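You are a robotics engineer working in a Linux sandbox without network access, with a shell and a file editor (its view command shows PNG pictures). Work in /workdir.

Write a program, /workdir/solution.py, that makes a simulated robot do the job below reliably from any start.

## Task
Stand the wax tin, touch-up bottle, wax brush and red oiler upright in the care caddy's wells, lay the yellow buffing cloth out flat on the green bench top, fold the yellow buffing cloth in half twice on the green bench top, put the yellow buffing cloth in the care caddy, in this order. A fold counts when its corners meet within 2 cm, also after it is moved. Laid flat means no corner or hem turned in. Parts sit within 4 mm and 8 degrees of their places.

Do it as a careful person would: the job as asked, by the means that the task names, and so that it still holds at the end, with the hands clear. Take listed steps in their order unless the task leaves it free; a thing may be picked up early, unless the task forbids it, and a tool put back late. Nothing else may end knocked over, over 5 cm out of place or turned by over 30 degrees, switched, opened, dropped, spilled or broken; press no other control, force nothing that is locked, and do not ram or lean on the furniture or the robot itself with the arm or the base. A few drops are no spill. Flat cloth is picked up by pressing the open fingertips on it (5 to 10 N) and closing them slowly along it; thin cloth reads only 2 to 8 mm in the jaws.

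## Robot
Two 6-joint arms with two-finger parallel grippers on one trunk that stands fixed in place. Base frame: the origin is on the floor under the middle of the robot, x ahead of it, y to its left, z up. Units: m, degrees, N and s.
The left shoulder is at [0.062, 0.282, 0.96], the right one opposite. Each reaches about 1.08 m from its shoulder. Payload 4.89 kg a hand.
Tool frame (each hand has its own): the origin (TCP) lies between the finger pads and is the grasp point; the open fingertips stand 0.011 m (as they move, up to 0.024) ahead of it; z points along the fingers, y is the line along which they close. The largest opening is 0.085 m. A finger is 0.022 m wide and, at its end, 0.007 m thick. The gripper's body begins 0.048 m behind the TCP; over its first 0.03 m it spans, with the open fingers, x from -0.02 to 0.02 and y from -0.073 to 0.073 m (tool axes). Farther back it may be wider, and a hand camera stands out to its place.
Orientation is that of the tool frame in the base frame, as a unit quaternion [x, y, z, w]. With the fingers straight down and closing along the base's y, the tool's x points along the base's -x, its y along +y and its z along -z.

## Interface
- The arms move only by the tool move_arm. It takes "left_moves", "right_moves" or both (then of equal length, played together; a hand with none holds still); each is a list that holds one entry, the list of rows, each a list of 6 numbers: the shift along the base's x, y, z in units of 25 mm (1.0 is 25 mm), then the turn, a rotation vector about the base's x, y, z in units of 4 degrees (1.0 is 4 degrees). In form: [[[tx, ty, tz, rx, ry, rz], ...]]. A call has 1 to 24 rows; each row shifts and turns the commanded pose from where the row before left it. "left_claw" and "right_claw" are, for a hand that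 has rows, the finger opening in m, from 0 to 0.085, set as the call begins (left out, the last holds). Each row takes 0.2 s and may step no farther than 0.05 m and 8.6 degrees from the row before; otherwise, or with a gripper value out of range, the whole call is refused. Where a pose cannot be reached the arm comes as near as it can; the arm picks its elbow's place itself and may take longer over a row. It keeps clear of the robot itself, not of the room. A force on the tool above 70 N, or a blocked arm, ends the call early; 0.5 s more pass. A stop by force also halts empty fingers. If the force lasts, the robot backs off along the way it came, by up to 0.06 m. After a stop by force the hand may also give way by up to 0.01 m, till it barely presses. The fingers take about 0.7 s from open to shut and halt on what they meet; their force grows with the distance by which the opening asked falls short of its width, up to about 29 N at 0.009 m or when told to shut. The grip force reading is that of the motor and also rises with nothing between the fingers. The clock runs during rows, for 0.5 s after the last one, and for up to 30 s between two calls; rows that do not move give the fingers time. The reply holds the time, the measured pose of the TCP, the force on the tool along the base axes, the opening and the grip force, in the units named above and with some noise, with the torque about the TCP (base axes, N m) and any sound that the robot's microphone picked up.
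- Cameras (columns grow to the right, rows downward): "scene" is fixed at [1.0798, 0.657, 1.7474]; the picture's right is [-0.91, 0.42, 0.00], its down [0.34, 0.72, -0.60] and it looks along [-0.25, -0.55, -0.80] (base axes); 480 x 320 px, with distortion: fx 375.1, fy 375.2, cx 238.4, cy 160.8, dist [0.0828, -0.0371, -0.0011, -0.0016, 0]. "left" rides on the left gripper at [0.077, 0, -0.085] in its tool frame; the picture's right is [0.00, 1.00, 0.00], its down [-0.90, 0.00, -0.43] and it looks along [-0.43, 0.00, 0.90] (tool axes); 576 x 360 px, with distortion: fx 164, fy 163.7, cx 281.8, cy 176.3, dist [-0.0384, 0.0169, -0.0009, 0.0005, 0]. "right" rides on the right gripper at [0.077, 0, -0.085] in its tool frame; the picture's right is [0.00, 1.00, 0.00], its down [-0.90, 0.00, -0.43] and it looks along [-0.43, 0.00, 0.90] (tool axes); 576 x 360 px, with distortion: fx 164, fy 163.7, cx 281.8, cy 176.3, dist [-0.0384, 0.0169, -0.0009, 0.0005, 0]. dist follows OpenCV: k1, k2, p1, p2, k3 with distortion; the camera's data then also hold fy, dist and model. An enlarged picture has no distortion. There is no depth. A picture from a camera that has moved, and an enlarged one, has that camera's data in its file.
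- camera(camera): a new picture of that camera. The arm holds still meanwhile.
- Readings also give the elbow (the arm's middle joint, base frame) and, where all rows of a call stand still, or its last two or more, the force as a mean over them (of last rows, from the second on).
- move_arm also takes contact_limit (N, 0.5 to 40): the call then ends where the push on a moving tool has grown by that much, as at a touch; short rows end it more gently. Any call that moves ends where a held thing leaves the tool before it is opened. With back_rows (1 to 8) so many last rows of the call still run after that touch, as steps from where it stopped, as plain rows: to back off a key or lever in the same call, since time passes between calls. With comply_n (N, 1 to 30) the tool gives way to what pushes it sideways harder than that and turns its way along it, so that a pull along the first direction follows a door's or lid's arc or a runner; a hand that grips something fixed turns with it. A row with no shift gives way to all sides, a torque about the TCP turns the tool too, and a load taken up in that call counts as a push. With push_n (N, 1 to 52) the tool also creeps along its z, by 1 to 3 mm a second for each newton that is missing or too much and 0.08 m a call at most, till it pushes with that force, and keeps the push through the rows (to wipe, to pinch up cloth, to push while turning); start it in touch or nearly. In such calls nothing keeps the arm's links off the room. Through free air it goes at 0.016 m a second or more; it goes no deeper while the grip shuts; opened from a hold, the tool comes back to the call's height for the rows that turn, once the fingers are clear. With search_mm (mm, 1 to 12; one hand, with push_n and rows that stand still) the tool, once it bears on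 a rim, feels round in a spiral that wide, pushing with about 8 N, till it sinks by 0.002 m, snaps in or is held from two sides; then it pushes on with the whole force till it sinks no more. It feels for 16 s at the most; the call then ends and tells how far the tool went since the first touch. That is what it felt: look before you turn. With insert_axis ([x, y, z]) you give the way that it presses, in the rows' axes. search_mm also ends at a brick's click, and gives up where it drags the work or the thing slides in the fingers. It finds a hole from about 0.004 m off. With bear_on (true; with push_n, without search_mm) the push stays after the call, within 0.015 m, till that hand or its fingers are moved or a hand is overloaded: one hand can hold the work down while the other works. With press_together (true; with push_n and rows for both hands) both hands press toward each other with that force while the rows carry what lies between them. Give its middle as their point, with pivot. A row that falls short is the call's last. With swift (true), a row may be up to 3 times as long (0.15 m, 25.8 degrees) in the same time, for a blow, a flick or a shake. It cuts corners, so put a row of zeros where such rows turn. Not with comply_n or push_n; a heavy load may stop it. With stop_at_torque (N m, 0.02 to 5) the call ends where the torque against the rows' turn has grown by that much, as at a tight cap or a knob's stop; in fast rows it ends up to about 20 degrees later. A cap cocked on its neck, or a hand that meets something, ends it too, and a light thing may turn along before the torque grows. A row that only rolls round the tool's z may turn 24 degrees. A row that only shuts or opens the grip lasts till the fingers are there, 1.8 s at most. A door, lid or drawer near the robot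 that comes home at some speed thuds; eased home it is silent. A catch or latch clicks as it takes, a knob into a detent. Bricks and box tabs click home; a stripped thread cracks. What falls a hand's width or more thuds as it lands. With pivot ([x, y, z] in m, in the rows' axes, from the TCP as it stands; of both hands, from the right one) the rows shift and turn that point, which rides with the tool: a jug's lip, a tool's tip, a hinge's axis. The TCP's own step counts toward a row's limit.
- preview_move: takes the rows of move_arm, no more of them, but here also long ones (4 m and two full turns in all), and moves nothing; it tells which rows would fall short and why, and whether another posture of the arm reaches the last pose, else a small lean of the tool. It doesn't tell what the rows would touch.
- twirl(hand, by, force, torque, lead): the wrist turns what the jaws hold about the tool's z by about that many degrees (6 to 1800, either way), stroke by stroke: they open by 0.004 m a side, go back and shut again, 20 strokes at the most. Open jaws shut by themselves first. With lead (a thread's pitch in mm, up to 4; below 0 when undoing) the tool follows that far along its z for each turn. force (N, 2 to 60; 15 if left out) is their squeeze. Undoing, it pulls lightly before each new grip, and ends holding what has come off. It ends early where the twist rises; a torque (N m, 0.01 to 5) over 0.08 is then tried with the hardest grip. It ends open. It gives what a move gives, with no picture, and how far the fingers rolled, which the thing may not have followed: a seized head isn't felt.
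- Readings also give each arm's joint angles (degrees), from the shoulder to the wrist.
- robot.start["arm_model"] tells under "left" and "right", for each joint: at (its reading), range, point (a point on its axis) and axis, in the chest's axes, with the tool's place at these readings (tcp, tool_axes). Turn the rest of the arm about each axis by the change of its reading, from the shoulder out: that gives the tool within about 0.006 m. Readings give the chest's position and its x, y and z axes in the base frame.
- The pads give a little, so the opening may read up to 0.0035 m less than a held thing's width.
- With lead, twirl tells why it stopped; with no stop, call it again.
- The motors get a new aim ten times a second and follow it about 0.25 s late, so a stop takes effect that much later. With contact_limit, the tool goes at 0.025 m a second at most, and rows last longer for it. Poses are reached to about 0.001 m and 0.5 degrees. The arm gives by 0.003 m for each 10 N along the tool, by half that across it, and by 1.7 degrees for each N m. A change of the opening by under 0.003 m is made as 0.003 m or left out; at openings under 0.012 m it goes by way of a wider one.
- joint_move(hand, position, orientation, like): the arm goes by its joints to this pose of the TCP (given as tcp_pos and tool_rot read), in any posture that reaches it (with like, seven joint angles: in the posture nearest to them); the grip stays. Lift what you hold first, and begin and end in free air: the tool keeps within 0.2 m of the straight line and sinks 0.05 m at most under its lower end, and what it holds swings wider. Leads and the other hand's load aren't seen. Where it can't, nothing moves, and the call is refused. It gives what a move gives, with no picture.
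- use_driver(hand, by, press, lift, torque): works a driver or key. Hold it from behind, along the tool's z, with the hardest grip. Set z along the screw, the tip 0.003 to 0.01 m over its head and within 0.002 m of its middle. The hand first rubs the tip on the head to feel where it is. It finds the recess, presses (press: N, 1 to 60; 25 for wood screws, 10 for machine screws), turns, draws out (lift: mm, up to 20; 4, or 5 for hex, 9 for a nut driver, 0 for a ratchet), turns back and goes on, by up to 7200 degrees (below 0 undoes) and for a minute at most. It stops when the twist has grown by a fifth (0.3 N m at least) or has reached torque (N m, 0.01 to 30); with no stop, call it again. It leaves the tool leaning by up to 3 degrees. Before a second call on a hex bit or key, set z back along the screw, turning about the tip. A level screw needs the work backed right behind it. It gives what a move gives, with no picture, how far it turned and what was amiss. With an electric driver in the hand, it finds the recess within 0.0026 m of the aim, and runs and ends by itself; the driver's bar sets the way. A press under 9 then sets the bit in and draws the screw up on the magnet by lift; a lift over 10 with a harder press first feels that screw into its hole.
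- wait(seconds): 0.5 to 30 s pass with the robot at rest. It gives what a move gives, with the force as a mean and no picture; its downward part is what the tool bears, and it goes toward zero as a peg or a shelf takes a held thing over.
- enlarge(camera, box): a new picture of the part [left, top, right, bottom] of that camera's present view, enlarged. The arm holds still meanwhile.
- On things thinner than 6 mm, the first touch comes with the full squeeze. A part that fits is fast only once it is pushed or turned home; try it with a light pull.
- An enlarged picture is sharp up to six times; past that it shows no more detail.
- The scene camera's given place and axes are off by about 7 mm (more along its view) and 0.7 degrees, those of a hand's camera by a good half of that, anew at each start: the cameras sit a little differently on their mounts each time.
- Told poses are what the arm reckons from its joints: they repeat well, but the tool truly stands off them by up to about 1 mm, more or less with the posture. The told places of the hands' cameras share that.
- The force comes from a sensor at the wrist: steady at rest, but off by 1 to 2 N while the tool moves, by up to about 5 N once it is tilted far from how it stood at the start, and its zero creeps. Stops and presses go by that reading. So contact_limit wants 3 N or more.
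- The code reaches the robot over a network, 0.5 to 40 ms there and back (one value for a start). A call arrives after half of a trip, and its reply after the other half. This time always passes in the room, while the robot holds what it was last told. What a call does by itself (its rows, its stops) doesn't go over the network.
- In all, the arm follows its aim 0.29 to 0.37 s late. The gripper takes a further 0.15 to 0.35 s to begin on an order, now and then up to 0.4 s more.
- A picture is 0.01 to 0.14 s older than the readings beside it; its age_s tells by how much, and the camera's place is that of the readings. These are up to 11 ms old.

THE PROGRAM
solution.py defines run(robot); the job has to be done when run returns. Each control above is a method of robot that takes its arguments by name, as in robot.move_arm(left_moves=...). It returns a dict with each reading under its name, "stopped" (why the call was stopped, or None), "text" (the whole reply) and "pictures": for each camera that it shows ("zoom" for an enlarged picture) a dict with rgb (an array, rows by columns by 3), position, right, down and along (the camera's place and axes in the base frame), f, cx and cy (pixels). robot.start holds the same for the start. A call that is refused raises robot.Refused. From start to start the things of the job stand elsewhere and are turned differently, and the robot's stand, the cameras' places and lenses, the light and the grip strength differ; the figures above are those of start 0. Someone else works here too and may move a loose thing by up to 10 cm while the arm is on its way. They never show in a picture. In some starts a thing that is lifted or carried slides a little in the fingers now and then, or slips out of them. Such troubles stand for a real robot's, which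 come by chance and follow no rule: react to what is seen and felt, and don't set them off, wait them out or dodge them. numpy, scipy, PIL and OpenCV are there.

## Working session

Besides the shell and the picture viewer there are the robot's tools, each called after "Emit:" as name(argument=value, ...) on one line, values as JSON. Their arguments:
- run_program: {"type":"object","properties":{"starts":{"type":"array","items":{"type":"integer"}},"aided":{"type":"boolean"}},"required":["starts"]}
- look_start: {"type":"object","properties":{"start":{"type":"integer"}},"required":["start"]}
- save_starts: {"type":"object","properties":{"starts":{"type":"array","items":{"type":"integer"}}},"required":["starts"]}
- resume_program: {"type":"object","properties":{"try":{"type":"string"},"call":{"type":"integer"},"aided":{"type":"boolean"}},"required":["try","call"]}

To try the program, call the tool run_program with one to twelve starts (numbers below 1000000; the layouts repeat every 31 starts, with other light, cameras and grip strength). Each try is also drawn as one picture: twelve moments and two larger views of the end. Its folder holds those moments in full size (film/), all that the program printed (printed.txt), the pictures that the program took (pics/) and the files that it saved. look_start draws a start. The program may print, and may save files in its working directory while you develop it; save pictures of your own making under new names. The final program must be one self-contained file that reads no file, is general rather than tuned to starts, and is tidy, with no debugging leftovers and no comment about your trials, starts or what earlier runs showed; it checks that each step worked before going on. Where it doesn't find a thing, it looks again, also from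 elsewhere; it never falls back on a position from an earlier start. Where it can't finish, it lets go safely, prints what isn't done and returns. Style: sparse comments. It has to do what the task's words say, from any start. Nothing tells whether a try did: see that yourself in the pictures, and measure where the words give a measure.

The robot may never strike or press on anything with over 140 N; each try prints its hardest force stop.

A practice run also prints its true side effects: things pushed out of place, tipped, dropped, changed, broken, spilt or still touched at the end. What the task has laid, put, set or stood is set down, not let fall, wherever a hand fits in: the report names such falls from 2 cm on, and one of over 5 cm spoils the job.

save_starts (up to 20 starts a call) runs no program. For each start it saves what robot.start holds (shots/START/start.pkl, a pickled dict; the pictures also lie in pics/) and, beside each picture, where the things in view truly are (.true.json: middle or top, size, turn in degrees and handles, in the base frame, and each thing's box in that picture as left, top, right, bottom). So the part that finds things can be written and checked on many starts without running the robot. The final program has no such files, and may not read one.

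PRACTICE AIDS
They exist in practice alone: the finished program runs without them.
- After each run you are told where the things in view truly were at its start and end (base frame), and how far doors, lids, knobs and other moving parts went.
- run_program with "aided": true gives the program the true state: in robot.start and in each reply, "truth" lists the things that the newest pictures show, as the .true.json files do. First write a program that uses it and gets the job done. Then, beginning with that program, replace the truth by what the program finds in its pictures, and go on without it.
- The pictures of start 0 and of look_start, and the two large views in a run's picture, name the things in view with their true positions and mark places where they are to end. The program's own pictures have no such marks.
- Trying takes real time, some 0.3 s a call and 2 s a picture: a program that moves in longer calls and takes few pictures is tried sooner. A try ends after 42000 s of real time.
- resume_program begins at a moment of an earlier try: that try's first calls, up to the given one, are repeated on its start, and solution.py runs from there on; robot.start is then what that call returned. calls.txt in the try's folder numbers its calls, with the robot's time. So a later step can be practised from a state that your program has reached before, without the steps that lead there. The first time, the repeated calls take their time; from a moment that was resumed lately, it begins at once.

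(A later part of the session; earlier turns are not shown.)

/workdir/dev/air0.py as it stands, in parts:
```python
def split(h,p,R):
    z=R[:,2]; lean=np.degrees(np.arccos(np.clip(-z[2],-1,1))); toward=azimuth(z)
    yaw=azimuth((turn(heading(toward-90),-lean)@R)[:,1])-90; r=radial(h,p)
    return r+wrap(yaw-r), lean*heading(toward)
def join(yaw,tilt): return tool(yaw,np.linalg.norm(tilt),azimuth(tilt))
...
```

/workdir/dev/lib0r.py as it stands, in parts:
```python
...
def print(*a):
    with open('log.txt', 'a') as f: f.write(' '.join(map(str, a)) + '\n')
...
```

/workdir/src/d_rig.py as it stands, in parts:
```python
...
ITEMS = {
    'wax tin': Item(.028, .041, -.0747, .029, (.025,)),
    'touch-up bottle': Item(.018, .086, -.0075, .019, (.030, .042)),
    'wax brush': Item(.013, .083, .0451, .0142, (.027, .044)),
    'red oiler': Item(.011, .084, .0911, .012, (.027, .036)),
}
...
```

Emit:
run_program(starts=[62,64,67,69,71,73,74,78,81,82,83,84], aided=true)

```text
start 62: the program ran to its end; ended at 585 s after 345 calls; force stops 0; side effects: none; picture: runs/016_start62/film.png
truly, at the start (base frame, m): care caddy middle [0.886, -0.219, 0.753], turned 78.0 degrees; small wax tin middle [0.764, -0.012, 0.76], turned 125.0 degrees; touch-up bottle middle [0.763, 0.406, 0.783], turned -152.0 degrees; wax brush middle [0.685, 0.385, 0.782], turned -161.0 degrees; red oiler middle [0.689, 0.136, 0.782], turned -166.0 degrees; yellow buffing cloth middle [0.849, 0.241, 0.761], its own corners [[0.796, 0.24, 0.741], [0.845, 0.138, 0.742], [0.79, 0.226, 0.768], [0.847, 0.356, 0.741]], 17% lying open; green bench top top [0.92, -0.025, 0.74], turned -90.0 degrees; care caddy top [0.923, -0.227, 0.746], turned 78.0 degrees; model drawer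 middle [0.704, 0.645, 0.765], turned -93.0 degrees; bed slat middle [0.89, 0.588, 0.753], turned -90.0 degrees; bed slat middle [0.89, 0.629, 0.753], turned -90.0 degrees; bed slat middle [0.89, 0.67, 0.753], turned -90.0 degrees
truly, at the end (base frame, m): care caddy middle [0.886, -0.219, 0.753], turned 78.0 degrees; small wax tin middle [0.763, -0.271, 0.766], turned 115.0 degrees; touch-up bottle middle [0.776, -0.205, 0.789], turned -118.0 degrees; wax brush middle [0.787, -0.151, 0.788], turned 65.0 degrees; red oiler middle [0.797, -0.108, 0.788], turned -135.0 degrees; yellow buffing cloth middle [0.782, 0.156, 0.744], its own corners [[0.947, 0.31, 0.745], [0.629, 0.306, 0.741], [0.644, 0.071, 0.741], [0.945, 0.043, 0.741]], 77% lying open; green bench top top [0.92, -0.025, 0.74], turned -90.0 degrees; care caddy top [0.923, -0.227, 0.746], turned 78.0 degrees; model drawer middle [0.704, 0.645, 0.765], turned -93.0 degrees; bed slat middle [0.89, 0.588, 0.753], turned -90.0 degrees; bed slat middle [0.89, 0.629, 0.753], turned -90.0 degrees

start 64: the program ran to its end; ended at 545 s after 325 calls; force stops 0; side effects: none; picture: runs/016_start64/film.png
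truly, at the start (base frame, m): care caddy middle [0.898, -0.289, 0.753], turned -176.0 degrees; small wax tin middle [0.77, 0.172, 0.76], turned -16.0 degrees; touch-up bottle middle [0.805, 0.313, 0.783], turned 62.0 degrees; wax brush middle [0.696, 0.331, 0.782], turned 71.0 degrees; red oiler middle [0.745, 0.038, 0.782], turned -161.0 degrees; yellow buffing cloth middle [0.931, 0.253, 0.764], its own corners [[0.882, 0.244, 0.741], [0.97, 0.16, 0.741], [0.882, 0.232, 0.783], [0.891, 0.342, 0.741]], 15% lying open; green bench top top [0.97, -0.075, 0.74], turned -90.0 degrees; care caddy top [0.895, -0.251, 0.746], turned -176.0 degrees
truly, at the end (base frame, m): care caddy middle [0.897, -0.288, 0.753], turned -176.0 degrees; small wax tin middle [0.979, -0.393, 0.766], turned -35.0 degrees; touch-up bottle middle [0.913, -0.397, 0.789], turned 18.0 degrees; wax brush middle [0.859, -0.403, 0.788], turned 31.0 degrees; red oiler middle [0.813, -0.404, 0.788], turned -165.0 degrees; yellow buffing cloth middle [0.851, 0.146, 0.742], its own corners [[0.993, 0.246, 0.741], [0.985, 0.005, 0.741], [0.682, -0.015, 0.741], [0.719, 0.301, 0.758]], 86% lying open; green bench top top [0.97, -0.075, 0.74], turned -90.0 degrees; care caddy top [0.894, -0.251, 0.746], turned -176.0 degrees; bed slat middle [0.94, 0.538, 0.753], turned -90.0 degrees; bed slat middle [0.94, 0.579, 0.753], turned -90.0 degrees; bed slat middle [0.94, 0.62, 0.753], turned -90.0 degrees; slat rest middle [0.94, 0.64, 0.745], turned -90.0 degrees; bed slat middle [0.94, 0.661, 0.753], turned -90.0 degrees; model drawer middle [0.754, 0.595, 0.765], turned -93.0 degrees

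start 67: the program ran to its end; ended at 517 s after 303 calls; force stops 0; side effects: none; picture: runs/016_start67/film.png
truly, at the start (base frame, m): care caddy middle [0.836, -0.256, 0.753], turned 153.0 degrees; small wax tin middle [0.703, 0.012, 0.76], turned -43.0 degrees; touch-up bottle middle [0.707, 0.132, 0.783], turned -105.0 degrees; wax brush middle [0.822, -0.011, 0.782], turned -139.0 degrees; red oiler middle [0.649, 0.114, 0.782], turned -96.0 degrees; yellow buffing cloth middle [0.925, 0.228, 0.765], its own corners [[0.864, 0.238, 0.741], [0.91, 0.132, 0.741], [0.86, 0.194, 0.768], [0.96, 0.331, 0.741]], 16% lying open; green bench top top [0.92, -0.125, 0.74], turned -90.0 degrees; care caddy top [0.853, -0.222, 0.746], turned 153.0 degrees; model drawer middle [0.704, 0.546, 0.765], turned -93.0 degrees
truly, at the end (base frame, m): care caddy middle [0.835, -0.254, 0.753], turned 152.0 degrees; small wax tin middle [0.849, -0.386, 0.766], turned -45.0 degrees; touch-up bottle middle [0.789, -0.355, 0.789], turned -122.0 degrees; wax brush middle [0.743, -0.331, 0.788], turned -142.0 degrees; red oiler middle [0.703, -0.309, 0.788], turned -75.0 degrees; yellow buffing cloth middle [0.737, 0.25, 0.747], its own corners [[0.81, 0.344, 0.742], [0.923, 0.163, 0.746], [0.616, 0.066, 0.741], [0.661, 0.3, 0.763]], 68% lying open; green bench top top [0.92, -0.125, 0.74], turned -90.0 degrees; care caddy top [0.852, -0.22, 0.746], turned 152.0 degrees; model drawer middle [0.704, 0.546, 0.765], turned -93.0 degrees; bed slat middle [0.89, 0.488, 0.753], turned -90.0 degrees; bed slat middle [0.89, 0.529, 0.753], turned -90.0 degrees; bed slat middle [0.89, 0.57, 0.753], turned -90.0 degrees; model drawer middle [0.704, 0.675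, 0.765], turned -88.0 degrees; slat rest middle [0.89, 0.59, 0.745], turned -90.0 degrees; bed slat middle [0.89, 0.611, 0.753], turned -90.0 degrees; bed slat middle [0.89, 0.652, 0.753], turned -90.0 degrees

start 69: the program ran to its end; ended at 622 s after 355 calls; force stops 0; side effects: none; picture: runs/016_start69/film.png
truly, at the start (base frame, m): care caddy middle [0.901, -0.366, 0.753], turned -139.0 degrees; small wax tin middle [0.737, -0.128, 0.76], turned 108.0 degrees; touch-up bottle middle [0.808, -0.036, 0.783], turned -115.0 degrees; wax brush middle [0.718, 0.319, 0.782], turned -100.0 degrees; red oiler middle [0.718, -0.021, 0.782], turned 44.0 degrees; yellow buffing cloth middle [0.918, 0.23, 0.762], its own corners [[0.866, 0.207, 0.741], [0.964, 0.135, 0.741], [0.895, 0.173, 0.775], [0.867, 0.287, 0.741]], 17% lying open; green bench top top [0.92, -0.125, 0.74], turned -90.0 degrees; care caddy top [0.876, -0.338, 0.746], turned -139.0 degrees
truly, at the end (base frame, m): care caddy middle [0.901, -0.366, 0.753], turned -139.0 degrees; small wax tin middle [1.03, -0.399, 0.766], turned 98.0 degrees; touch-up bottle middle [0.98, -0.444, 0.789], turned -113.0 degrees; wax brush middle [0.939, -0.479, 0.788], turned -144.0 degrees; red oiler middle [0.905, -0.51, 0.788], turned 58.0 degrees; yellow buffing cloth middle [0.887, -0.332, 0.756], its own corners [[0.934, -0.329, 0.747], [0.787, -0.325, 0.753], [0.769, -0.329, 0.76], [0.788, -0.325, 0.747]], 26% lying open; green bench top top [0.92, -0.125, 0.74], turned -90.0 degrees; care caddy top [0.876, -0.338, 0.746], turned -139.0 degrees; model drawer middle [0.704, 0.545, 0.765], turned -93.0 degrees; model drawer middle [0.704, 0.675, 0.765], turned -88.0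 degrees

start 71: the program ran to its end; ended at 28 s after 25 calls; force stops 0; side effects: none; picture: runs/016_start71/film.png
truly, at the start (base frame, m): care caddy middle [0.933, -0.214, 0.753], turned 37.0 degrees; small wax tin middle [0.722, 0.098, 0.76], turned 61.0 degrees; touch-up bottle middle [0.762, 0.314, 0.783], turned 17.0 degrees; wax brush middle [0.701, -0.064, 0.782], turned 42.0 degrees; red oiler middle [0.691, 0.215, 0.782], turned 10.0 degrees; yellow buffing cloth middle [0.894, 0.184, 0.764], its own corners [[0.834, 0.174, 0.741], [0.879, 0.087, 0.741], [0.845, 0.163, 0.775], [0.899, 0.312, 0.741]], 18% lying open; green bench top top [0.92, -0.125, 0.74], turned -90.0 degrees; care caddy top [0.956, -0.244, 0.746], turned 37.0 degrees; model drawer middle [0.704, 0.545, 0.765], turned -93.0 degrees; bed slat middle [0.89, 0.488, 0.753], turned -90.0 degrees; bed slat middle [0.89, 0.529, 0.753], turned -90.0 degrees; bed slat middle [0.89, 0.57, 0.753], turned -90.0 degrees
truly, at the end (base frame, m): care caddy middle [0.933, -0.214, 0.753], turned 37.0 degrees; small wax tin middle [0.663, 0.118, 0.761], turned 59.0 degrees; touch-up bottle middle [0.762, 0.314, 0.783], turned 17.0 degrees; wax brush middle [0.701, -0.064, 0.782], turned 42.0 degrees; red oiler middle [0.691, 0.215, 0.782], turned 10.0 degrees; yellow buffing cloth middle [0.894, 0.184, 0.764], its own corners [[0.834, 0.174, 0.741], [0.879, 0.087, 0.741], [0.845, 0.163, 0.775], [0.899, 0.312, 0.741]], 18% lying open; green bench top top [0.92, -0.125, 0.74], turned -90.0 degrees; care caddy top [0.956, -0.244, 0.746], turned 37.0 degrees; model drawer middle [0.704, 0.545, 0.765], turned -93.0 degrees; model drawer middle [0.704, 0.675, 0.765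], turned -88.0 degrees; bed slat middle [0.89, 0.488, 0.753], turned -90.0 degrees

start 73: the program ran to its end; ended at 469 s after 282 calls; force stops 0; side effects: none; picture: runs/016_start73/film.png
truly, at the start (base frame, m): care caddy middle [0.868, -0.242, 0.753], turned 89.0 degrees; small wax tin middle [0.826, -0.013, 0.76], turned -117.0 degrees; touch-up bottle middle [0.738, 0.192, 0.783], turned 128.0 degrees; wax brush middle [0.691, -0.019, 0.782], turned -140.0 degrees; red oiler middle [0.652, 0.28, 0.782], turned -151.0 degrees; yellow buffing cloth middle [0.895, 0.303, 0.762], its own corners [[0.836, 0.298, 0.741], [0.887, 0.195, 0.741], [0.844, 0.275, 0.769], [0.878, 0.447, 0.741]], 17% lying open; green bench top top [0.92, -0.075, 0.74], turned -90.0 degrees; care caddy top [0.906, -0.242, 0.746], turned 89.0 degrees
truly, at the end (base frame, m): care caddy middle [0.868, -0.242, 0.753], turned 89.0 degrees; small wax tin middle [0.758, -0.316, 0.766], turned -118.0 degrees; touch-up bottle middle [0.757, -0.249, 0.789], turned 158.0 degrees; wax brush middle [0.758, -0.196, 0.788], turned -105.0 degrees; red oiler middle [0.759, -0.15, 0.788], turned -122.0 degrees; yellow buffing cloth middle [0.789, 0.128, 0.744], its own corners [[0.638, 0.262, 0.741], [0.638, 0.014, 0.744], [0.924, -0.018, 0.741], [0.925, 0.222, 0.745]], 80% lying open; green bench top top [0.92, -0.075, 0.74], turned -90.0 degrees; care caddy top [0.906, -0.242, 0.746], turned 89.0 degrees; model drawer middle [0.704, 0.595, 0.765], turned -93.0 degrees; bed slat middle [0.89, 0.538, 0.753], turned -90.0 degrees; bed slat middle [0.89, 0.579, 0.753], turned -90.0 degrees

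start 74: the program ran to its end; ended at 528 s after 309 calls; force stops 0; side effects: none; picture: runs/016_start74/film.png
truly, at the start (base frame, m): care caddy middle [0.832, -0.276, 0.753], turned 90.0 degrees; small wax tin middle [0.759, 0.349, 0.76], turned 11.0 degrees; touch-up bottle middle [0.695, 0.1, 0.783], turned 85.0 degrees; wax brush middle [0.646, 0.299, 0.782], turned -101.0 degrees; red oiler middle [0.856, 0.054, 0.782], turned -167.0 degrees; yellow buffing cloth middle [0.909, 0.189, 0.762], its own corners [[0.855, 0.174, 0.741], [0.949, 0.091, 0.741], [0.87, 0.139, 0.778], [0.866, 0.309, 0.741]], 18% lying open; green bench top top [0.92, -0.125, 0.74], turned -90.0 degrees; care caddy top [0.87, -0.276, 0.746], turned 90.0 degrees; model drawer middle [0.704, 0.545, 0.765], turned -93.0 degrees; bed slat middle [0.89, 0.488, 0.753], turned -90.0 degrees; model drawer middle [0.704, 0.675, 0.765], turned -88.0 degrees; bed slat middle [0.89, 0.529, 0.753], turned -90.0 degrees
truly, at the end (base frame, m): care caddy middle [0.831, -0.276, 0.753], turned 90.0 degrees; small wax tin middle [0.72, -0.352, 0.766], turned -35.0 degrees; touch-up bottle middle [0.72, -0.284, 0.789], turned 95.0 degrees; wax brush middle [0.72, -0.232, 0.788], turned -69.0 degrees; red oiler middle [0.724, -0.189, 0.789], turned -117.0 degrees; yellow buffing cloth middle [0.793, -0.181, 0.764], its own corners [[0.916, -0.341, 0.773], [0.709, -0.192, 0.767], [0.696, -0.1, 0.741], [0.71, -0.162, 0.802]], 36% lying open; green bench top top [0.92, -0.125, 0.74], turned -90.0 degrees; care caddy top [0.869, -0.276, 0.746], turned 90.0 degrees; model drawer middle [0.704, 0.545, 0.765], turned -93.0 degrees; model drawer middle [0.704, 0.675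, 0.765], turned -88.0 degrees

start 78: the program ran to its end; ended at 907 s after 504 calls; force stops 0; side effects: none; picture: runs/016_start78/film.png
truly, at the start (base frame, m): care caddy middle [0.932, -0.419, 0.753], turned 113.0 degrees; small wax tin middle [0.698, -0.165, 0.76], turned -55.0 degrees; touch-up bottle middle [0.742, 0.36, 0.783], turned 56.0 degrees; wax brush middle [0.643, 0.26, 0.782], turned -170.0 degrees; red oiler middle [0.755, 0.22, 0.782], turned -10.0 degrees; yellow buffing cloth middle [0.889, 0.203, 0.766], its own corners [[0.824, 0.195, 0.741], [0.891, 0.103, 0.741], [0.843, 0.183, 0.771], [0.859, 0.303, 0.741]], 16% lying open; green bench top top [0.92, -0.125, 0.74], turned -90.0 degrees; care caddy top [0.967, -0.404, 0.746], turned 113.0 degrees; model drawer middle [0.704, 0.545, 0.765], turned -93.0 degrees; bed slat middle [0.89, 0.488, 0.753], turned -90.0 degrees
truly, at the end (base frame, m): care caddy middle [0.931, -0.417, 0.753], turned 112.0 degrees; small wax tin middle [0.858, -0.527, 0.766], turned 10.0 degrees; touch-up bottle middle [0.832, -0.466, 0.789], turned -68.0 degrees; wax brush middle [0.812, -0.417, 0.788], turned 178.0 degrees; red oiler middle [0.794, -0.374, 0.788], turned -61.0 degrees; yellow buffing cloth middle [0.796, 0.107, 0.743], its own corners [[0.959, -0.062, 0.741], [0.634, -0.037, 0.741], [0.63, 0.25, 0.741], [0.954, 0.253, 0.741]], 91% lying open; green bench top top [0.92, -0.125, 0.74], turned -90.0 degrees; care caddy top [0.967, -0.403, 0.746], turned 112.0 degrees; model drawer middle [0.704, 0.545, 0.765], turned -93.0 degrees; bed slat middle [0.89, 0.488, 0.753], turned -90.0 degrees; bed slat middle [0.89, 0.529, 0.753], turned -90.0 degrees;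 bed slat middle [0.89, 0.57, 0.753], turned -90.0 degrees; slat rest middle [0.89, 0.59, 0.745], turned -90.0 degrees; model drawer middle [0.704, 0.675, 0.765], turned -88.0 degrees

start 81: the program ran to its end; ended at 284 s after 170 calls; force stops 0; side effects: ck cloth is still touched; picture: runs/016_start81/film.png
truly, at the start (base frame, m): care caddy middle [0.947, -0.358, 0.753], turned 164.0 degrees; small wax tin middle [0.71, -0.165, 0.76], turned -71.0 degrees; touch-up bottle middle [0.83, -0.086, 0.783], turned 26.0 degrees; wax brush middle [0.73, 0.232, 0.782], turned -140.0 degrees; red oiler middle [0.743, 0.287, 0.782], turned -67.0 degrees; yellow buffing cloth middle [0.897, 0.164, 0.763], its own corners [[0.844, 0.163, 0.741], [0.893, 0.059, 0.741], [0.843, 0.109, 0.764], [0.879, 0.271, 0.741]], 17% lying open; green bench top top [0.92, -0.125, 0.74], turned -90.0 degrees; care caddy top [0.957, -0.321, 0.746], turned 164.0 degrees
truly, at the end (base frame, m): care caddy middle [0.946, -0.358, 0.753], turned 164.0 degrees; small wax tin middle [0.987, -0.483, 0.766], turned -73.0 degrees; touch-up bottle middle [0.923, -0.466, 0.789], turned 20.0 degrees; wax brush middle [0.872, -0.452, 0.788], turned -177.0 degrees; red oiler middle [0.828, -0.438, 0.788], turned -106.0 degrees; yellow buffing cloth middle [0.684, 0.081, 0.752], its own corners [[0.716, 0.101, 0.741], [0.628, 0.28, 0.752], [0.766, 0.068, 0.741], [0.646, -0.105, 0.747]], 40% lying open; green bench top top [0.92, -0.125, 0.74], turned -90.0 degrees; care caddy top [0.957, -0.321, 0.746], turned 164.0 degrees; bed slat middle [0.89, 0.488, 0.753], turned -90.0 degrees

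start 82: the program ran to its end; ended at 474 s after 274 calls; force stops 0; side effects: none; picture: runs/016_start82/film.png
truly, at the start (base frame, m): care caddy middle [0.916, -0.217, 0.753], turned 143.0 degrees; small wax tin middle [0.741, 0.021, 0.76], turned 6.0 degrees; touch-up bottle middle [0.685, 0.181, 0.783], turned 95.0 degrees; wax brush middle [0.779, 0.101, 0.782], turned -126.0 degrees; red oiler middle [0.678, 0.296, 0.782], turned 26.0 degrees; yellow buffing cloth middle [0.826, 0.278, 0.764], its own corners [[0.756, 0.277, 0.741], [0.798, 0.184, 0.741], [0.761, 0.255, 0.766], [0.907, 0.399, 0.742]], 17% lying open; green bench top top [0.92, -0.075, 0.74], turned -90.0 degrees; care caddy top [0.939, -0.186, 0.746], turned 143.0 degrees; model drawer middle [0.704, 0.595, 0.765], turned -93.0 degrees; bed slat middle [0.89, 0.538, 0.753], turned -90.0 degrees; bed slat middle [0.89, 0.579, 0.753], turned -90.0 degrees
truly, at the end (base frame, m): care caddy middle [0.91, -0.216, 0.753], turned 143.0 degrees; small wax tin middle [0.905, -0.349, 0.766], turned -12.0 degrees; touch-up bottle middle [0.851, -0.31, 0.789], turned 69.0 degrees; wax brush middle [0.807, -0.278, 0.788], turned -134.0 degrees; red oiler middle [0.771, -0.249, 0.788], turned -22.0 degrees; yellow buffing cloth middle [0.763, 0.252, 0.748], its own corners [[0.849, 0.39, 0.741], [0.832, 0.111, 0.747], [0.628, 0.112, 0.741], [0.622, 0.344, 0.741]], 60% lying open; green bench top top [0.92, -0.075, 0.74], turned -90.0 degrees; care caddy top [0.932, -0.186, 0.746], turned 143.0 degrees; model drawer middle [0.704, 0.595, 0.765], turned -93.0 degrees; bed slat middle [0.89, 0.538, 0.753], turned -90.0 degrees; bed slat middle [0.89, 0.579, 0.753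], turned -90.0 degrees; bed slat middle [0.89, 0.62, 0.753], turned -90.0 degrees; model drawer middle [0.704, 0.725, 0.765], turned -88.0 degrees; slat rest middle [0.89, 0.64, 0.745], turned -90.0 degrees; bed slat middle [0.89, 0.661, 0.753], turned -90.0 degrees; bed slat middle [0.89, 0.702, 0.753], turned -90.0 degrees

start 83: the program ran to its end; ended at 449 s after 278 calls; force stops 0; side effects: none; picture: runs/016_start83/film.png
truly, at the start (base frame, m): care caddy middle [0.866, -0.306, 0.753], turned 89.0 degrees; small wax tin middle [0.613, 0.134, 0.76], turned 114.0 degrees; touch-up bottle middle [0.707, -0.128, 0.783], turned 67.0 degrees; wax brush middle [0.638, 0.309, 0.782], turned -77.0 degrees; red oiler middle [0.739, 0.296, 0.782], turned -102.0 degrees; yellow buffing cloth middle [0.89, 0.15, 0.763], its own corners [[0.846, 0.152, 0.741], [0.903, 0.053, 0.743], [0.853, 0.161, 0.768], [0.926, 0.287, 0.741]], 18% lying open; green bench top top [0.92, -0.125, 0.74], turned -90.0 degrees; care caddy top [0.904, -0.306, 0.746], turned 89.0 degrees
truly, at the end (base frame, m): care caddy middle [0.865, -0.305, 0.753], turned 90.0 degrees; small wax tin middle [0.754, -0.379, 0.766], turned 103.0 degrees; touch-up bottle middle [0.754, -0.313, 0.789], turned 122.0 degrees; wax brush middle [0.755, -0.26, 0.788], turned -37.0 degrees; red oiler middle [0.756, -0.213, 0.788], turned 146.0 degrees; yellow buffing cloth middle [0.793, 0.11, 0.741], its own corners [[0.931, 0.275, 0.741], [0.928, -0.058, 0.741], [0.625, -0.048, 0.741], [0.629, 0.254, 0.741]], 93% lying open; green bench top top [0.92, -0.125, 0.74], turned -90.0 degrees; care caddy top [0.903, -0.306, 0.746], turned 90.0 degrees; model drawer middle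 [0.704, 0.545, 0.765], turned -93.0 degrees; bed slat middle [0.89, 0.488, 0.753], turned -90.0 degrees; bed slat middle [0.89, 0.529, 0.753], turned -90.0 degrees; bed slat middle [0.89, 0.57, 0.753], turned -90.0 degrees; slat rest middle [0.89, 0.59, 0.745], turned -90.0 degrees; model drawer middle [0.704, 0.675, 0.765], turned -88.0 degrees

start 84: the program ran to its end; ended at 30 s after 26 calls; force stops 0; side effects: none; picture: runs/016_start84/film.png
truly, at the start (base frame, m): care caddy middle [0.93, -0.376, 0.753], turned 9.0 degrees; small wax tin middle [0.853, -0.122, 0.76], turned -27.0 degrees; touch-up bottle middle [0.657, -0.01, 0.783], turned -74.0 degrees; wax brush middle [0.786, -0.009, 0.782], turned -133.0 degrees; red oiler middle [0.798, 0.094, 0.782], turned 92.0 degrees; yellow buffing cloth middle [0.88, 0.166, 0.761], its own corners [[0.815, 0.142, 0.741], [0.896, 0.076, 0.741], [0.837, 0.112, 0.781], [0.907, 0.279, 0.741]], 19% lying open; green bench top top [0.92, -0.125, 0.74], turned -90.0 degrees; care caddy top [0.936, -0.413, 0.746], turned 9.0 degrees
truly, at the end (base frame, m): care caddy middle [0.93, -0.376, 0.753], turned 9.0 degrees; small wax tin middle [0.853, -0.122, 0.76], turned -27.0 degrees; touch-up bottle middle [0.657, -0.01, 0.783], turned -74.0 degrees; wax brush middle [0.786, -0.009, 0.782], turned -133.0 degrees; red oiler middle [0.798, 0.094, 0.782], turned 92.0 degrees; yellow buffing cloth middle [0.88, 0.166, 0.761], its own corners [[0.815, 0.142, 0.741], [0.896, 0.076, 0.741], [0.837, 0.112, 0.781], [0.907, 0.279, 0.741]], 19% lying open; green bench top top [0.92, -0.125, 0.74], turned -90.0 degrees; care caddy top [0.936, -0.413, 0.746], turned 9.0 degrees; bed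 slat middle [0.89, 0.488, 0.753], turned -90.0 degrees; bed slat middle [0.89, 0.529, 0.753], turned -90.0 degrees; model drawer middle [0.704, 0.545, 0.765], turned -93.0 degrees; bed slat middle [0.89, 0.57, 0.753], turned -90.0 degrees; bed slat middle [0.89, 0.611, 0.753], turned -90.0 degrees; slat rest middle [0.89, 0.59, 0.745], turned -90.0 degrees; bed slat middle [0.89, 0.652, 0.753], turned -90.0 degrees; model drawer middle [0.704, 0.675, 0.765], turned -88.0 degrees
```

```bash
cd /workdir; for s in 71 84 81; do echo == $s; tail -9 runs/016_start$s/log.txt | cut -c1-200; done; for f in runs/016_*/log.txt; do echo "== $f"; sed '/ITEMS DONE/q' $f | grep -E "TROUBLE|searched|DONE| ! " | cut -c1-170; done; cat runs/016_*/log.txt | grep " item " | awk '{print $NF}' | sort | head -8 | tr '\n' ' '
```

```text
== 71
    ~~~~~~~~~^^^^^^^^^^^^^^^^^^^^^^^^^^^^^^^^^^^^^^^^^^^^^^^^^^
  File "solution.py", line 511, in still
    return self.call('move_arm', **options)
           ~~~~~~~~~^^^^^^^^^^^^^^^^^^^^^^^
  File "solution.py", line 417, in call
    raise Trouble(f'{control} was refused: {refusal}')
<run_path>.Trouble: move_arm was refused: 0.0851 is not a number from 0 to 0.085

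real 29
== 84
         ~~~~^^^^^^^
  File "solution.py", line 1488, in run
    find_things(rig)
    ~~~~~~~~~~~^^^^^
  File "solution.py", line 742, in find_things
    raise Trouble('the bench and the caddy are not to be seen')
<run_path>.Trouble: the bench and the caddy are not to be seen

real 30
== 81
    ~~~~~~~~~^^^^^^^^^^^^^^^^^^^^^^^^^^^^^^^^^^^^^^^^^^^^^^^^^^^^^
  File "solution.py", line 511, in still
    return self.call('move_arm', **options)
           ~~~~~~~~~^^^^^^^^^^^^^^^^^^^^^^^
  File "solution.py", line 417, in call
    raise Trouble(f'{control} was refused: {refusal}')
<run_path>.Trouble: move_arm was refused: 0.0851 is not a number from 0 to 0.085

real 563
== runs/016_start62/log.txt
ITEMS DONE 91 145.7
== runs/016_start64/log.txt
   ! 41 move_arm the right tool went since the first touch: [0.0023, 0.0021, -0.0199] | stopped in row 5 (right hand): it sank and bears again, or is held from two sides;
   searched [2.6 1.7 0.1]
   ! 59 move_arm the right tool went since the first touch: [0.0015, -0.0007, -0.0199] | stopped in row 5 (right hand): it sank and bears again, or is held from two sides
   searched [ 1.7 -1.2  0. ]
ITEMS DONE 79 127.6
== runs/016_start67/log.txt
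   ! 72 move_arm the right tool went since the first touch: [0.0048, -0.0029, -0.0023]
   searched [ 5.  -2.7 32.5]
TROUBLE the red oiler does not go into its well
ITEMS DONE 103 172.5
== runs/016_start69/log.txt
ITEMS DONE 76 117.4
== runs/016_start71/log.txt
TROUBLE the wax tin is not where it was
== runs/016_start73/log.txt
ITEMS DONE 75 105.6
== runs/016_start74/log.txt
   ! 56 move_arm the right tool went since the first touch: [-0.0006, 0.0022, -0.0199] | stopped in row 5 (right hand): it sank and bears again, or is held from two sides
   searched [-0.3  2.2  0.2]
ITEMS DONE 76 116.1
== runs/016_start78/log.txt
   ! 27 move_arm the right tool went since the first touch: [-0.0049, 0.0025, -0.0001]
   searched [-4.7  3.2 20.1]
TROUBLE the wax tin does not go into its well
TROUBLE the caddy is not where it was
   ! 80 move_arm the right tool went since the first touch: [-0.0048, 0.0021, -0.0002]
   searched [-4.5  2.2 19.4]
TROUBLE the wax tin does not go into its well
TROUBLE the wax tin is not where it was
   ! 128 move_arm the right tool went since the first touch: [-0.0048, 0.0022, -0.0002]
   searched [-4.5  2.  19.7]
TROUBLE the wax tin does not go into its well
TROUBLE the caddy is not where it was
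   ! 197 move_arm the right tool went since the first touch: [0.0011, -0.0008, -0.0192] | stopped in row 5 (right hand): it sank and bears again, or is held from two side
   searched [ 0.8 -0.8  0.1]
ITEMS DONE 233 443.1
== runs/016_start81/log.txt
   ! 72 move_arm the right tool went since the first touch: [0.0033, 0.0005, -0.0198] | stopped in row 5 (right hand): it sank and bears again, or is held from two sides;
   searched [ 3.4 -0.2 -0.7]
ITEMS DONE 76 120.5
== runs/016_start82/log.txt
   ! 72 move_arm the right tool went since the first touch: [-0.0052, 0.0031, -0.0005]
   searched [-4.2  3.2 -0.9]
ITEMS DONE 76 123.5
== runs/016_start83/log.txt
   ! 19 move_arm stopped in row 10 (right hand): the held thing left the tool; the commanded pose is now the measured one
TROUBLE stopped in row 10 (right hand): the held thing left the tool; the commanded pose is now the measured one
   ! 76 move_arm the right tool went since the first touch: [0.0002, 0.0045, -0.0202] | stopped in row 5 (right hand): it sank and bears again, or is held from two sides;
   searched [ 0.9  4.1 -0.1]
   ! 93 move_arm the right tool went since the first touch: [0.0001, -0.0022, -0.0201] | stopped in row 5 (right hand): it sank and bears again, or is held from two sides
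   searched [ 0.  -2.5 -0.1]
ITEMS DONE 97 150.3
== runs/016_start84/log.txt
0.45 0.46 0.47 0.47 0.47 0.48 0.48 0.48 
```

```bash
cd /workdir; cat > dev/cl.sh <<'E'
#!/bin/bash
# cl.sh RUN [starts]: compact cloth log
cd /workdir; r=$1; shift; for f in runs/${r}_start{$(echo ${@:-*} | tr ' ' ','),none}/log.txt; do :; done
for d in $(if [ $# -gt 0 ]; then for s in $@; do echo runs/${r}_start$s; done; else ls -d runs/${r}_*; fi); do echo -n "== ${d##*t} $(grep VARIANT $d/log.txt)"; sed -n '/ITEMS DONE/,$p' $d/log.txt | python3 -c "
import sys,re
last=''
for l in sys.stdin:
    l=l.strip(); w=l.split()
    if not w: continue
    if w[0]=='cloth': last=re.search(r'\]\] ([\d.]+)',l).group(1)
    elif w[0] in('ROUND','FLAT','FOLD1','FOLD2','SLID','STOWED'): print('\n',w[0][0]+w[1] if w[0]=='ROUND' else l,'open',last,end=' ')
    elif w[0]=='shape': print(re.sub(r'[.\s]+(?=[\s\]])','',l[6:]),end=' ') if float(w[-1])>.6 or 1 and 0 else 0
    elif w[0]=='hangs': print('H'+w[1],end=' ')
    elif w[0]=='taut': print('T'+w[1],end=' ')
    elif w[0]=='pinch': print('/'.join(w[i][0]+'%.1f'%(1000*float(w[i+1])) for i in range(1,len(w),4)),end=' ')
    elif w[0]=='flaws': m=re.search(r'pairs \[(\(.*?\))',l); print(m.group(1).replace(' ','') if m else '',end=' ')
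    elif w[0]=='TROUBLE' or 'Trouble:' in l or 'Error' in l: print('!'+l[8:70],end=' ')
    elif w[0] in('level','real'): print(l,end=' ')
print()"; done
E
sed -i '3s/.*/cd \/workdir; r=$1; shift/' dev/cl.sh; bash dev/cl.sh 016
```

```text
== 62 VARIANT 1
 R0 open 0.17  l5.9 H0.241 r1.9 H0.333 l0.0 l2.8 H0.293 r4.0 H0.413 l2.8 T0.420 l2.8 T0.292 
 R1 open 0.98 [339 336 324 332] blunt 13 skew 15 area 1.009 (0.6,-1) l2.5 r2.5 T0.276 
 R2 open 0.93 [325 324 305 337] blunt 19 skew 20 area 0.940 (3.5,-1) l2.8 r2.5 T0.259 
 R3 open 0.88 [312 304 309 325] blunt 13 skew 11 area 0.890 (5.0,1) l2.5 r0.0 r5.9 T0.257 
 R4 open 0.86 [336 302 324 301] blunt 27 skew 0 area 0.901 (2.6,-1) l2.8 r9.6 T0.227 
 R5 open 0.77 [305 301 265 314] blunt 9 skew 18 area 0.801 (5.9,-1) l1.9 r8.1 T0.227 !h>.Trouble: the cloth does not lie flat real 1338 
== 64 VARIANT 1
 R0 open 0.15  l10.4 H0.280 r0.0 r3.2 H0.373 l3.6 H0.362 r2.3 H0.378 l5.2 T0.391 l5.6 T0.271 
 R1 open 0.84 [318 322 297 309] blunt 37 skew 14 area 0.873 (6.1,-1) l2.9 r4.0 T0.209 
 R2 open 0.78 [326 268 296 316] blunt 18 skew 44 area 0.816 (6.0,1) l11.2 r2.9 T0.230 
 R3 open 0.84 [306 286 318 329] blunt 11 skew 14 area 0.881 (3.8,-1) l4.9 r2.3 T0.263 
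 R4 open 0.87 [318 309 312 316] blunt 12 skew 15 area 0.899 (4.0,-1) l2.3 r2.3 T0.258 
 R5 open 0.85 [323 305 299 316] blunt 13 skew 9 area 0.880 (3.2,1) l4.0 r3.6 T0.243 !h>.Trouble: the cloth does not lie flat real 1313 
== 67 VARIANT 1
 R0 open 0.16  l7.1 H0.305 r4.1 H0.387 l4.1 T0.419 l3.2 T0.268 
 R1 open 0.76 [334 325 271 268] blunt 26 skew 6 area 0.799 (9.0,1) l4.8 r2.8 T0.294 
 R2 open 0.73 [215 326 288 339] blunt 9 skew 46 area 0.753 (2.0,-1) l2.4 r3.2 T0.274 
 R3 open 0.9 [336 313 311 305] blunt 12 skew 8 area 0.913 (4.3,1) l4.1 r4.1 T0.262 
 R4 open 0.82 [330 324 286 292] blunt 28 skew 39 area 0.853 (3.9,-1) l2.0 r2.4 T0.252 
 R5 open 0.78 [340 298 269 303] blunt 23 skew 59 area 0.806 (5.2,-1) l7.1 r2.4 T0.228 !h>.Trouble: the cloth does not lie flat real 1186 
== 69 VARIANT 0
 R0 open 0.17  l7.2 H0.266 r2.9 H0.374 l3.6 H0.310 r2.9 H0.373 l11.3 T0.386 l4.1 T0.270 
 R1 open 0.74 [328 298 277 285] blunt 24 skew 13 area 0.786 (5.2,-1) l5.5 r2.9 T0.237 
 R2 open 0.8 [336 292 323 272] blunt 26 skew 4 area 0.827 (5.2,1) l2.9 r6.5 T0.278 
 R3 open 0.95 [344 323 308 332] blunt 11 skew 14 area 0.973 (1.6,-1) l2.4 r2.9 T0.275 
 R4 open 0.97 [324 332 338 333] blunt 14 skew 6 area 1.002 (2.5,-1) l2.9 r2.4 T0.262 
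 R5 open 0.93 [314 337 320 321] blunt 12 skew 18 area 0.948 
 FLAT 294 open 0.93 l5.3/r2.9 
 FOLD1 313 open 0.49 l3.6/r4.1 
 FOLD2 332 open 0.25 
 SLID 339 open 0.26 level grip 0.0036 
 STOWED open 0.26 real 1497 
== 71 VARIANT 1
== 73 VARIANT 0
 R0 open 0.17  l3.6 H0.390 r2.6 T0.397 l3.3 T0.228 
 R1 open 0.66 [270 250 269 321] blunt 26 skew 35 area 0.683  l2.3 H0.432 r4.0 T0.419 l2.3 T0.257 
 R2 open 0.88 [354 306 265 337] blunt 18 skew 15 area 0.899 (1.7,-1) l2.3 r2.6 T0.275 
 R3 open 0.84 [312 300 316 310] blunt 19 skew 18 area 0.876 (4.4,1) l5.3 r2.3 T0.256 
 R4 open 0.86 [352 308 294 301] blunt 21 skew 1 area 0.889 (6.2,-1) l2.3 r2.6 T0.259 
 R5 open 0.89 [335 306 298 333] blunt 17 skew 23 area 0.913 (3.3,-1) l11.6 r5.6 T0.246 !h>.Trouble: the cloth does not lie flat real 1177 
== 74 VARIANT 1
 R0 open 0.18  l3.6 H0.274 r3.2 H0.379 l6.0 H0.412 r11.2 T0.421 l2.4 T0.276 
 R1 open 0.96 [335 327 322 334] blunt 14 skew 18 area 0.989 (1.0,-1) l2.8 r2.4 T0.275 
 R2 open 0.88 [339 299 323 301] blunt 7 skew 5 area 0.912 (2.7,-1) l2.4 r2.4 T0.259 
 R3 open 0.91 [333 299 336 319] blunt 7 skew 9 area 0.949 (5.3,1) l2.4 r2.4 T0.259 
 R4 open 0.99 [342 337 323 335] blunt 8 skew 16 area 1.018 
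 FLAT 248 open 0.99 l3.6/r2.8 
 FOLD1 267 open 0.5 l5.2/r3.6 
 FOLD2 286 open 0.33 
 SLID 293 open 0.33 level grip 0.002 
 STOWED open 0.36 real 1120 
== 78 VARIANT 0
 R0 open 0.16  l12.5 H0.319 r2.6 H0.349 l1.9 H0.297 r1.9 H0.335 l3.2 T0.385 l1.9 T0.217 
 R1 open 0.59 [288 219 256 297] blunt 38 skew 13 area 0.615  l3.5 H0.388 r5.1 T0.397 l6.7 T0.268 
 R2 open 0.77 [309 249 291 356] blunt 30 skew 20 area 0.807 (4.7,-1) l2.6 r0.0 r3.5 T0.246 
 R3 open 0.8 [345 282 305 281] blunt 25 skew 39 area 0.818 (6.4,-1) l2.9 r3.2 T0.214 
 R4 open 0.81 [318 307 256 340] blunt 15 skew 23 area 0.841 (3.4,1) l2.9 r1.9 T0.264 
 R5 open 0.96 [347 337 298 335] blunt 20 skew 7 area 0.981 (0.9,-1) l2.6 r5.8 T0.275 !h>.Trouble: the cloth does not lie flat real 1903 
== 81 VARIANT 1
 R0 open 0.17  l3.9 H0.269 r3.9 H0.382 l6.4 H0.310 r2.5 H0.360 l2.8 T0.419 !the end of the cloth is not to be seen !h>.Trouble: the end of the cloth is not to be seen !h>.Trouble: move_arm was refused: 0.0851 is not a number from  real 563 
== 82 VARIANT 0
 R0 open 0.17  l6.5 H0.325 r2.7 H0.417 l2.7 T0.422 l2.7 T0.258 
 R1 open 0.77 [268 311 285 298] blunt 14 skew 11 area 0.782 (2.3,-1) l2.7 r3.4 T0.225 
 R2 open 0.78 [319 293 257 336] blunt 28 skew 77 area 0.806 (3.8,1) l3.4 r1.9 T0.256 
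 R3 open 0.94 [343 336 296 327] blunt 17 skew 22 area 0.959 (1.1,-1) l2.3 r2.3 T0.275 
 R4 open 0.8 [300 308 269 338] blunt 29 skew 39 area 0.824 (2.8,-1) l3.4 r2.3 T0.241 
 R5 open 0.71 [249 360 297 268] blunt 59 skew 63 area 0.736 (4.1,-1) l5.3 r2.3 T0.227 !h>.Trouble: the cloth does not lie flat real 1076 
== 83 VARIANT 1
 R0 open 0.18  l2.4 H0.413 r2.4 T0.420 l5.7 T0.282 
 R1 open 0.92 [324 343 301 316] blunt 22 skew 26 area 0.940 (3.3,-1) l2.4 r2.4 T0.275 
 R2 open 0.92 [316 323 320 335] blunt 11 skew 4 area 0.960 (2.6,-1) l2.4 r2.4 T0.256 
 R3 open 0.91 [315 314 317 322] blunt 6 skew 1 area 0.927 (2.6,-1) l2.7 r2.4 T0.258 
 R4 open 0.9 [317 310 314 324] blunt 7 skew 1 area 0.922 (4.3,1) l2.7 r4.8 T0.276 
 R5 open 0.93 [308 323 321 341] blunt 10 skew 7 area 0.952 (1.0,-1) l2.4 r3.9 T0.274 !h>.Trouble: the cloth does not lie flat real 956 
== 84 VARIANT 0
```

```bash
cd /workdir; ls; wc -l src/*; ls dev; ls runs | tail -20
```

```text
dev
pics
runs
shots
solution.py
src
start0
   76 src/a_base.py
  125 src/b_arm.py
  123 src/c_view.py
  227 src/d_rig.py
  218 src/e_see.py
  193 src/f_items.py
   92 src/g_clothsee.py
  276 src/h_cloth.py
  110 src/i_fold.py
 1440 total
aided_items.py
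air0.py
att.py
build.sh
cl.sh
cloth0.py
data.py
devlib.py
e1.py
e2.py
e3.py
e4.py
e5.py
e6.py
e7.py
guard.py
guard2.py
h_cloth_v1.py
h_cloth_v2.py
i_fold_v1.py
lg.sh
lib0.py
lib0r.py
lib1.py
m.png
mk1.py
mk2.py
mk3.py
mk4.py
mock.py
mont.py
olditems.py
overview.py
r0.png
r16.png
r2.png
r3.png
scenes0.png
scenes1.png
sm.sh
sm3.sh
stubs.py
t1.py
t10.py
t11.py
t12.py
t13.py
t14.py
t15.py
t2.py
t3.py
t4.py
t5.py
t6.py
t7.py
t8.py
t9.py
util.py
x1.py
x2.py
x3.py
x4.py
x5.py
015_start39
015_start41
015_start43
015_start44
015_start45
015_start46
015_start48
015_start49
016_start62
016_start64
016_start67
016_start69
016_start71
016_start73
016_start74
016_start78
016_start81
016_start82
016_start83
016_start84
```

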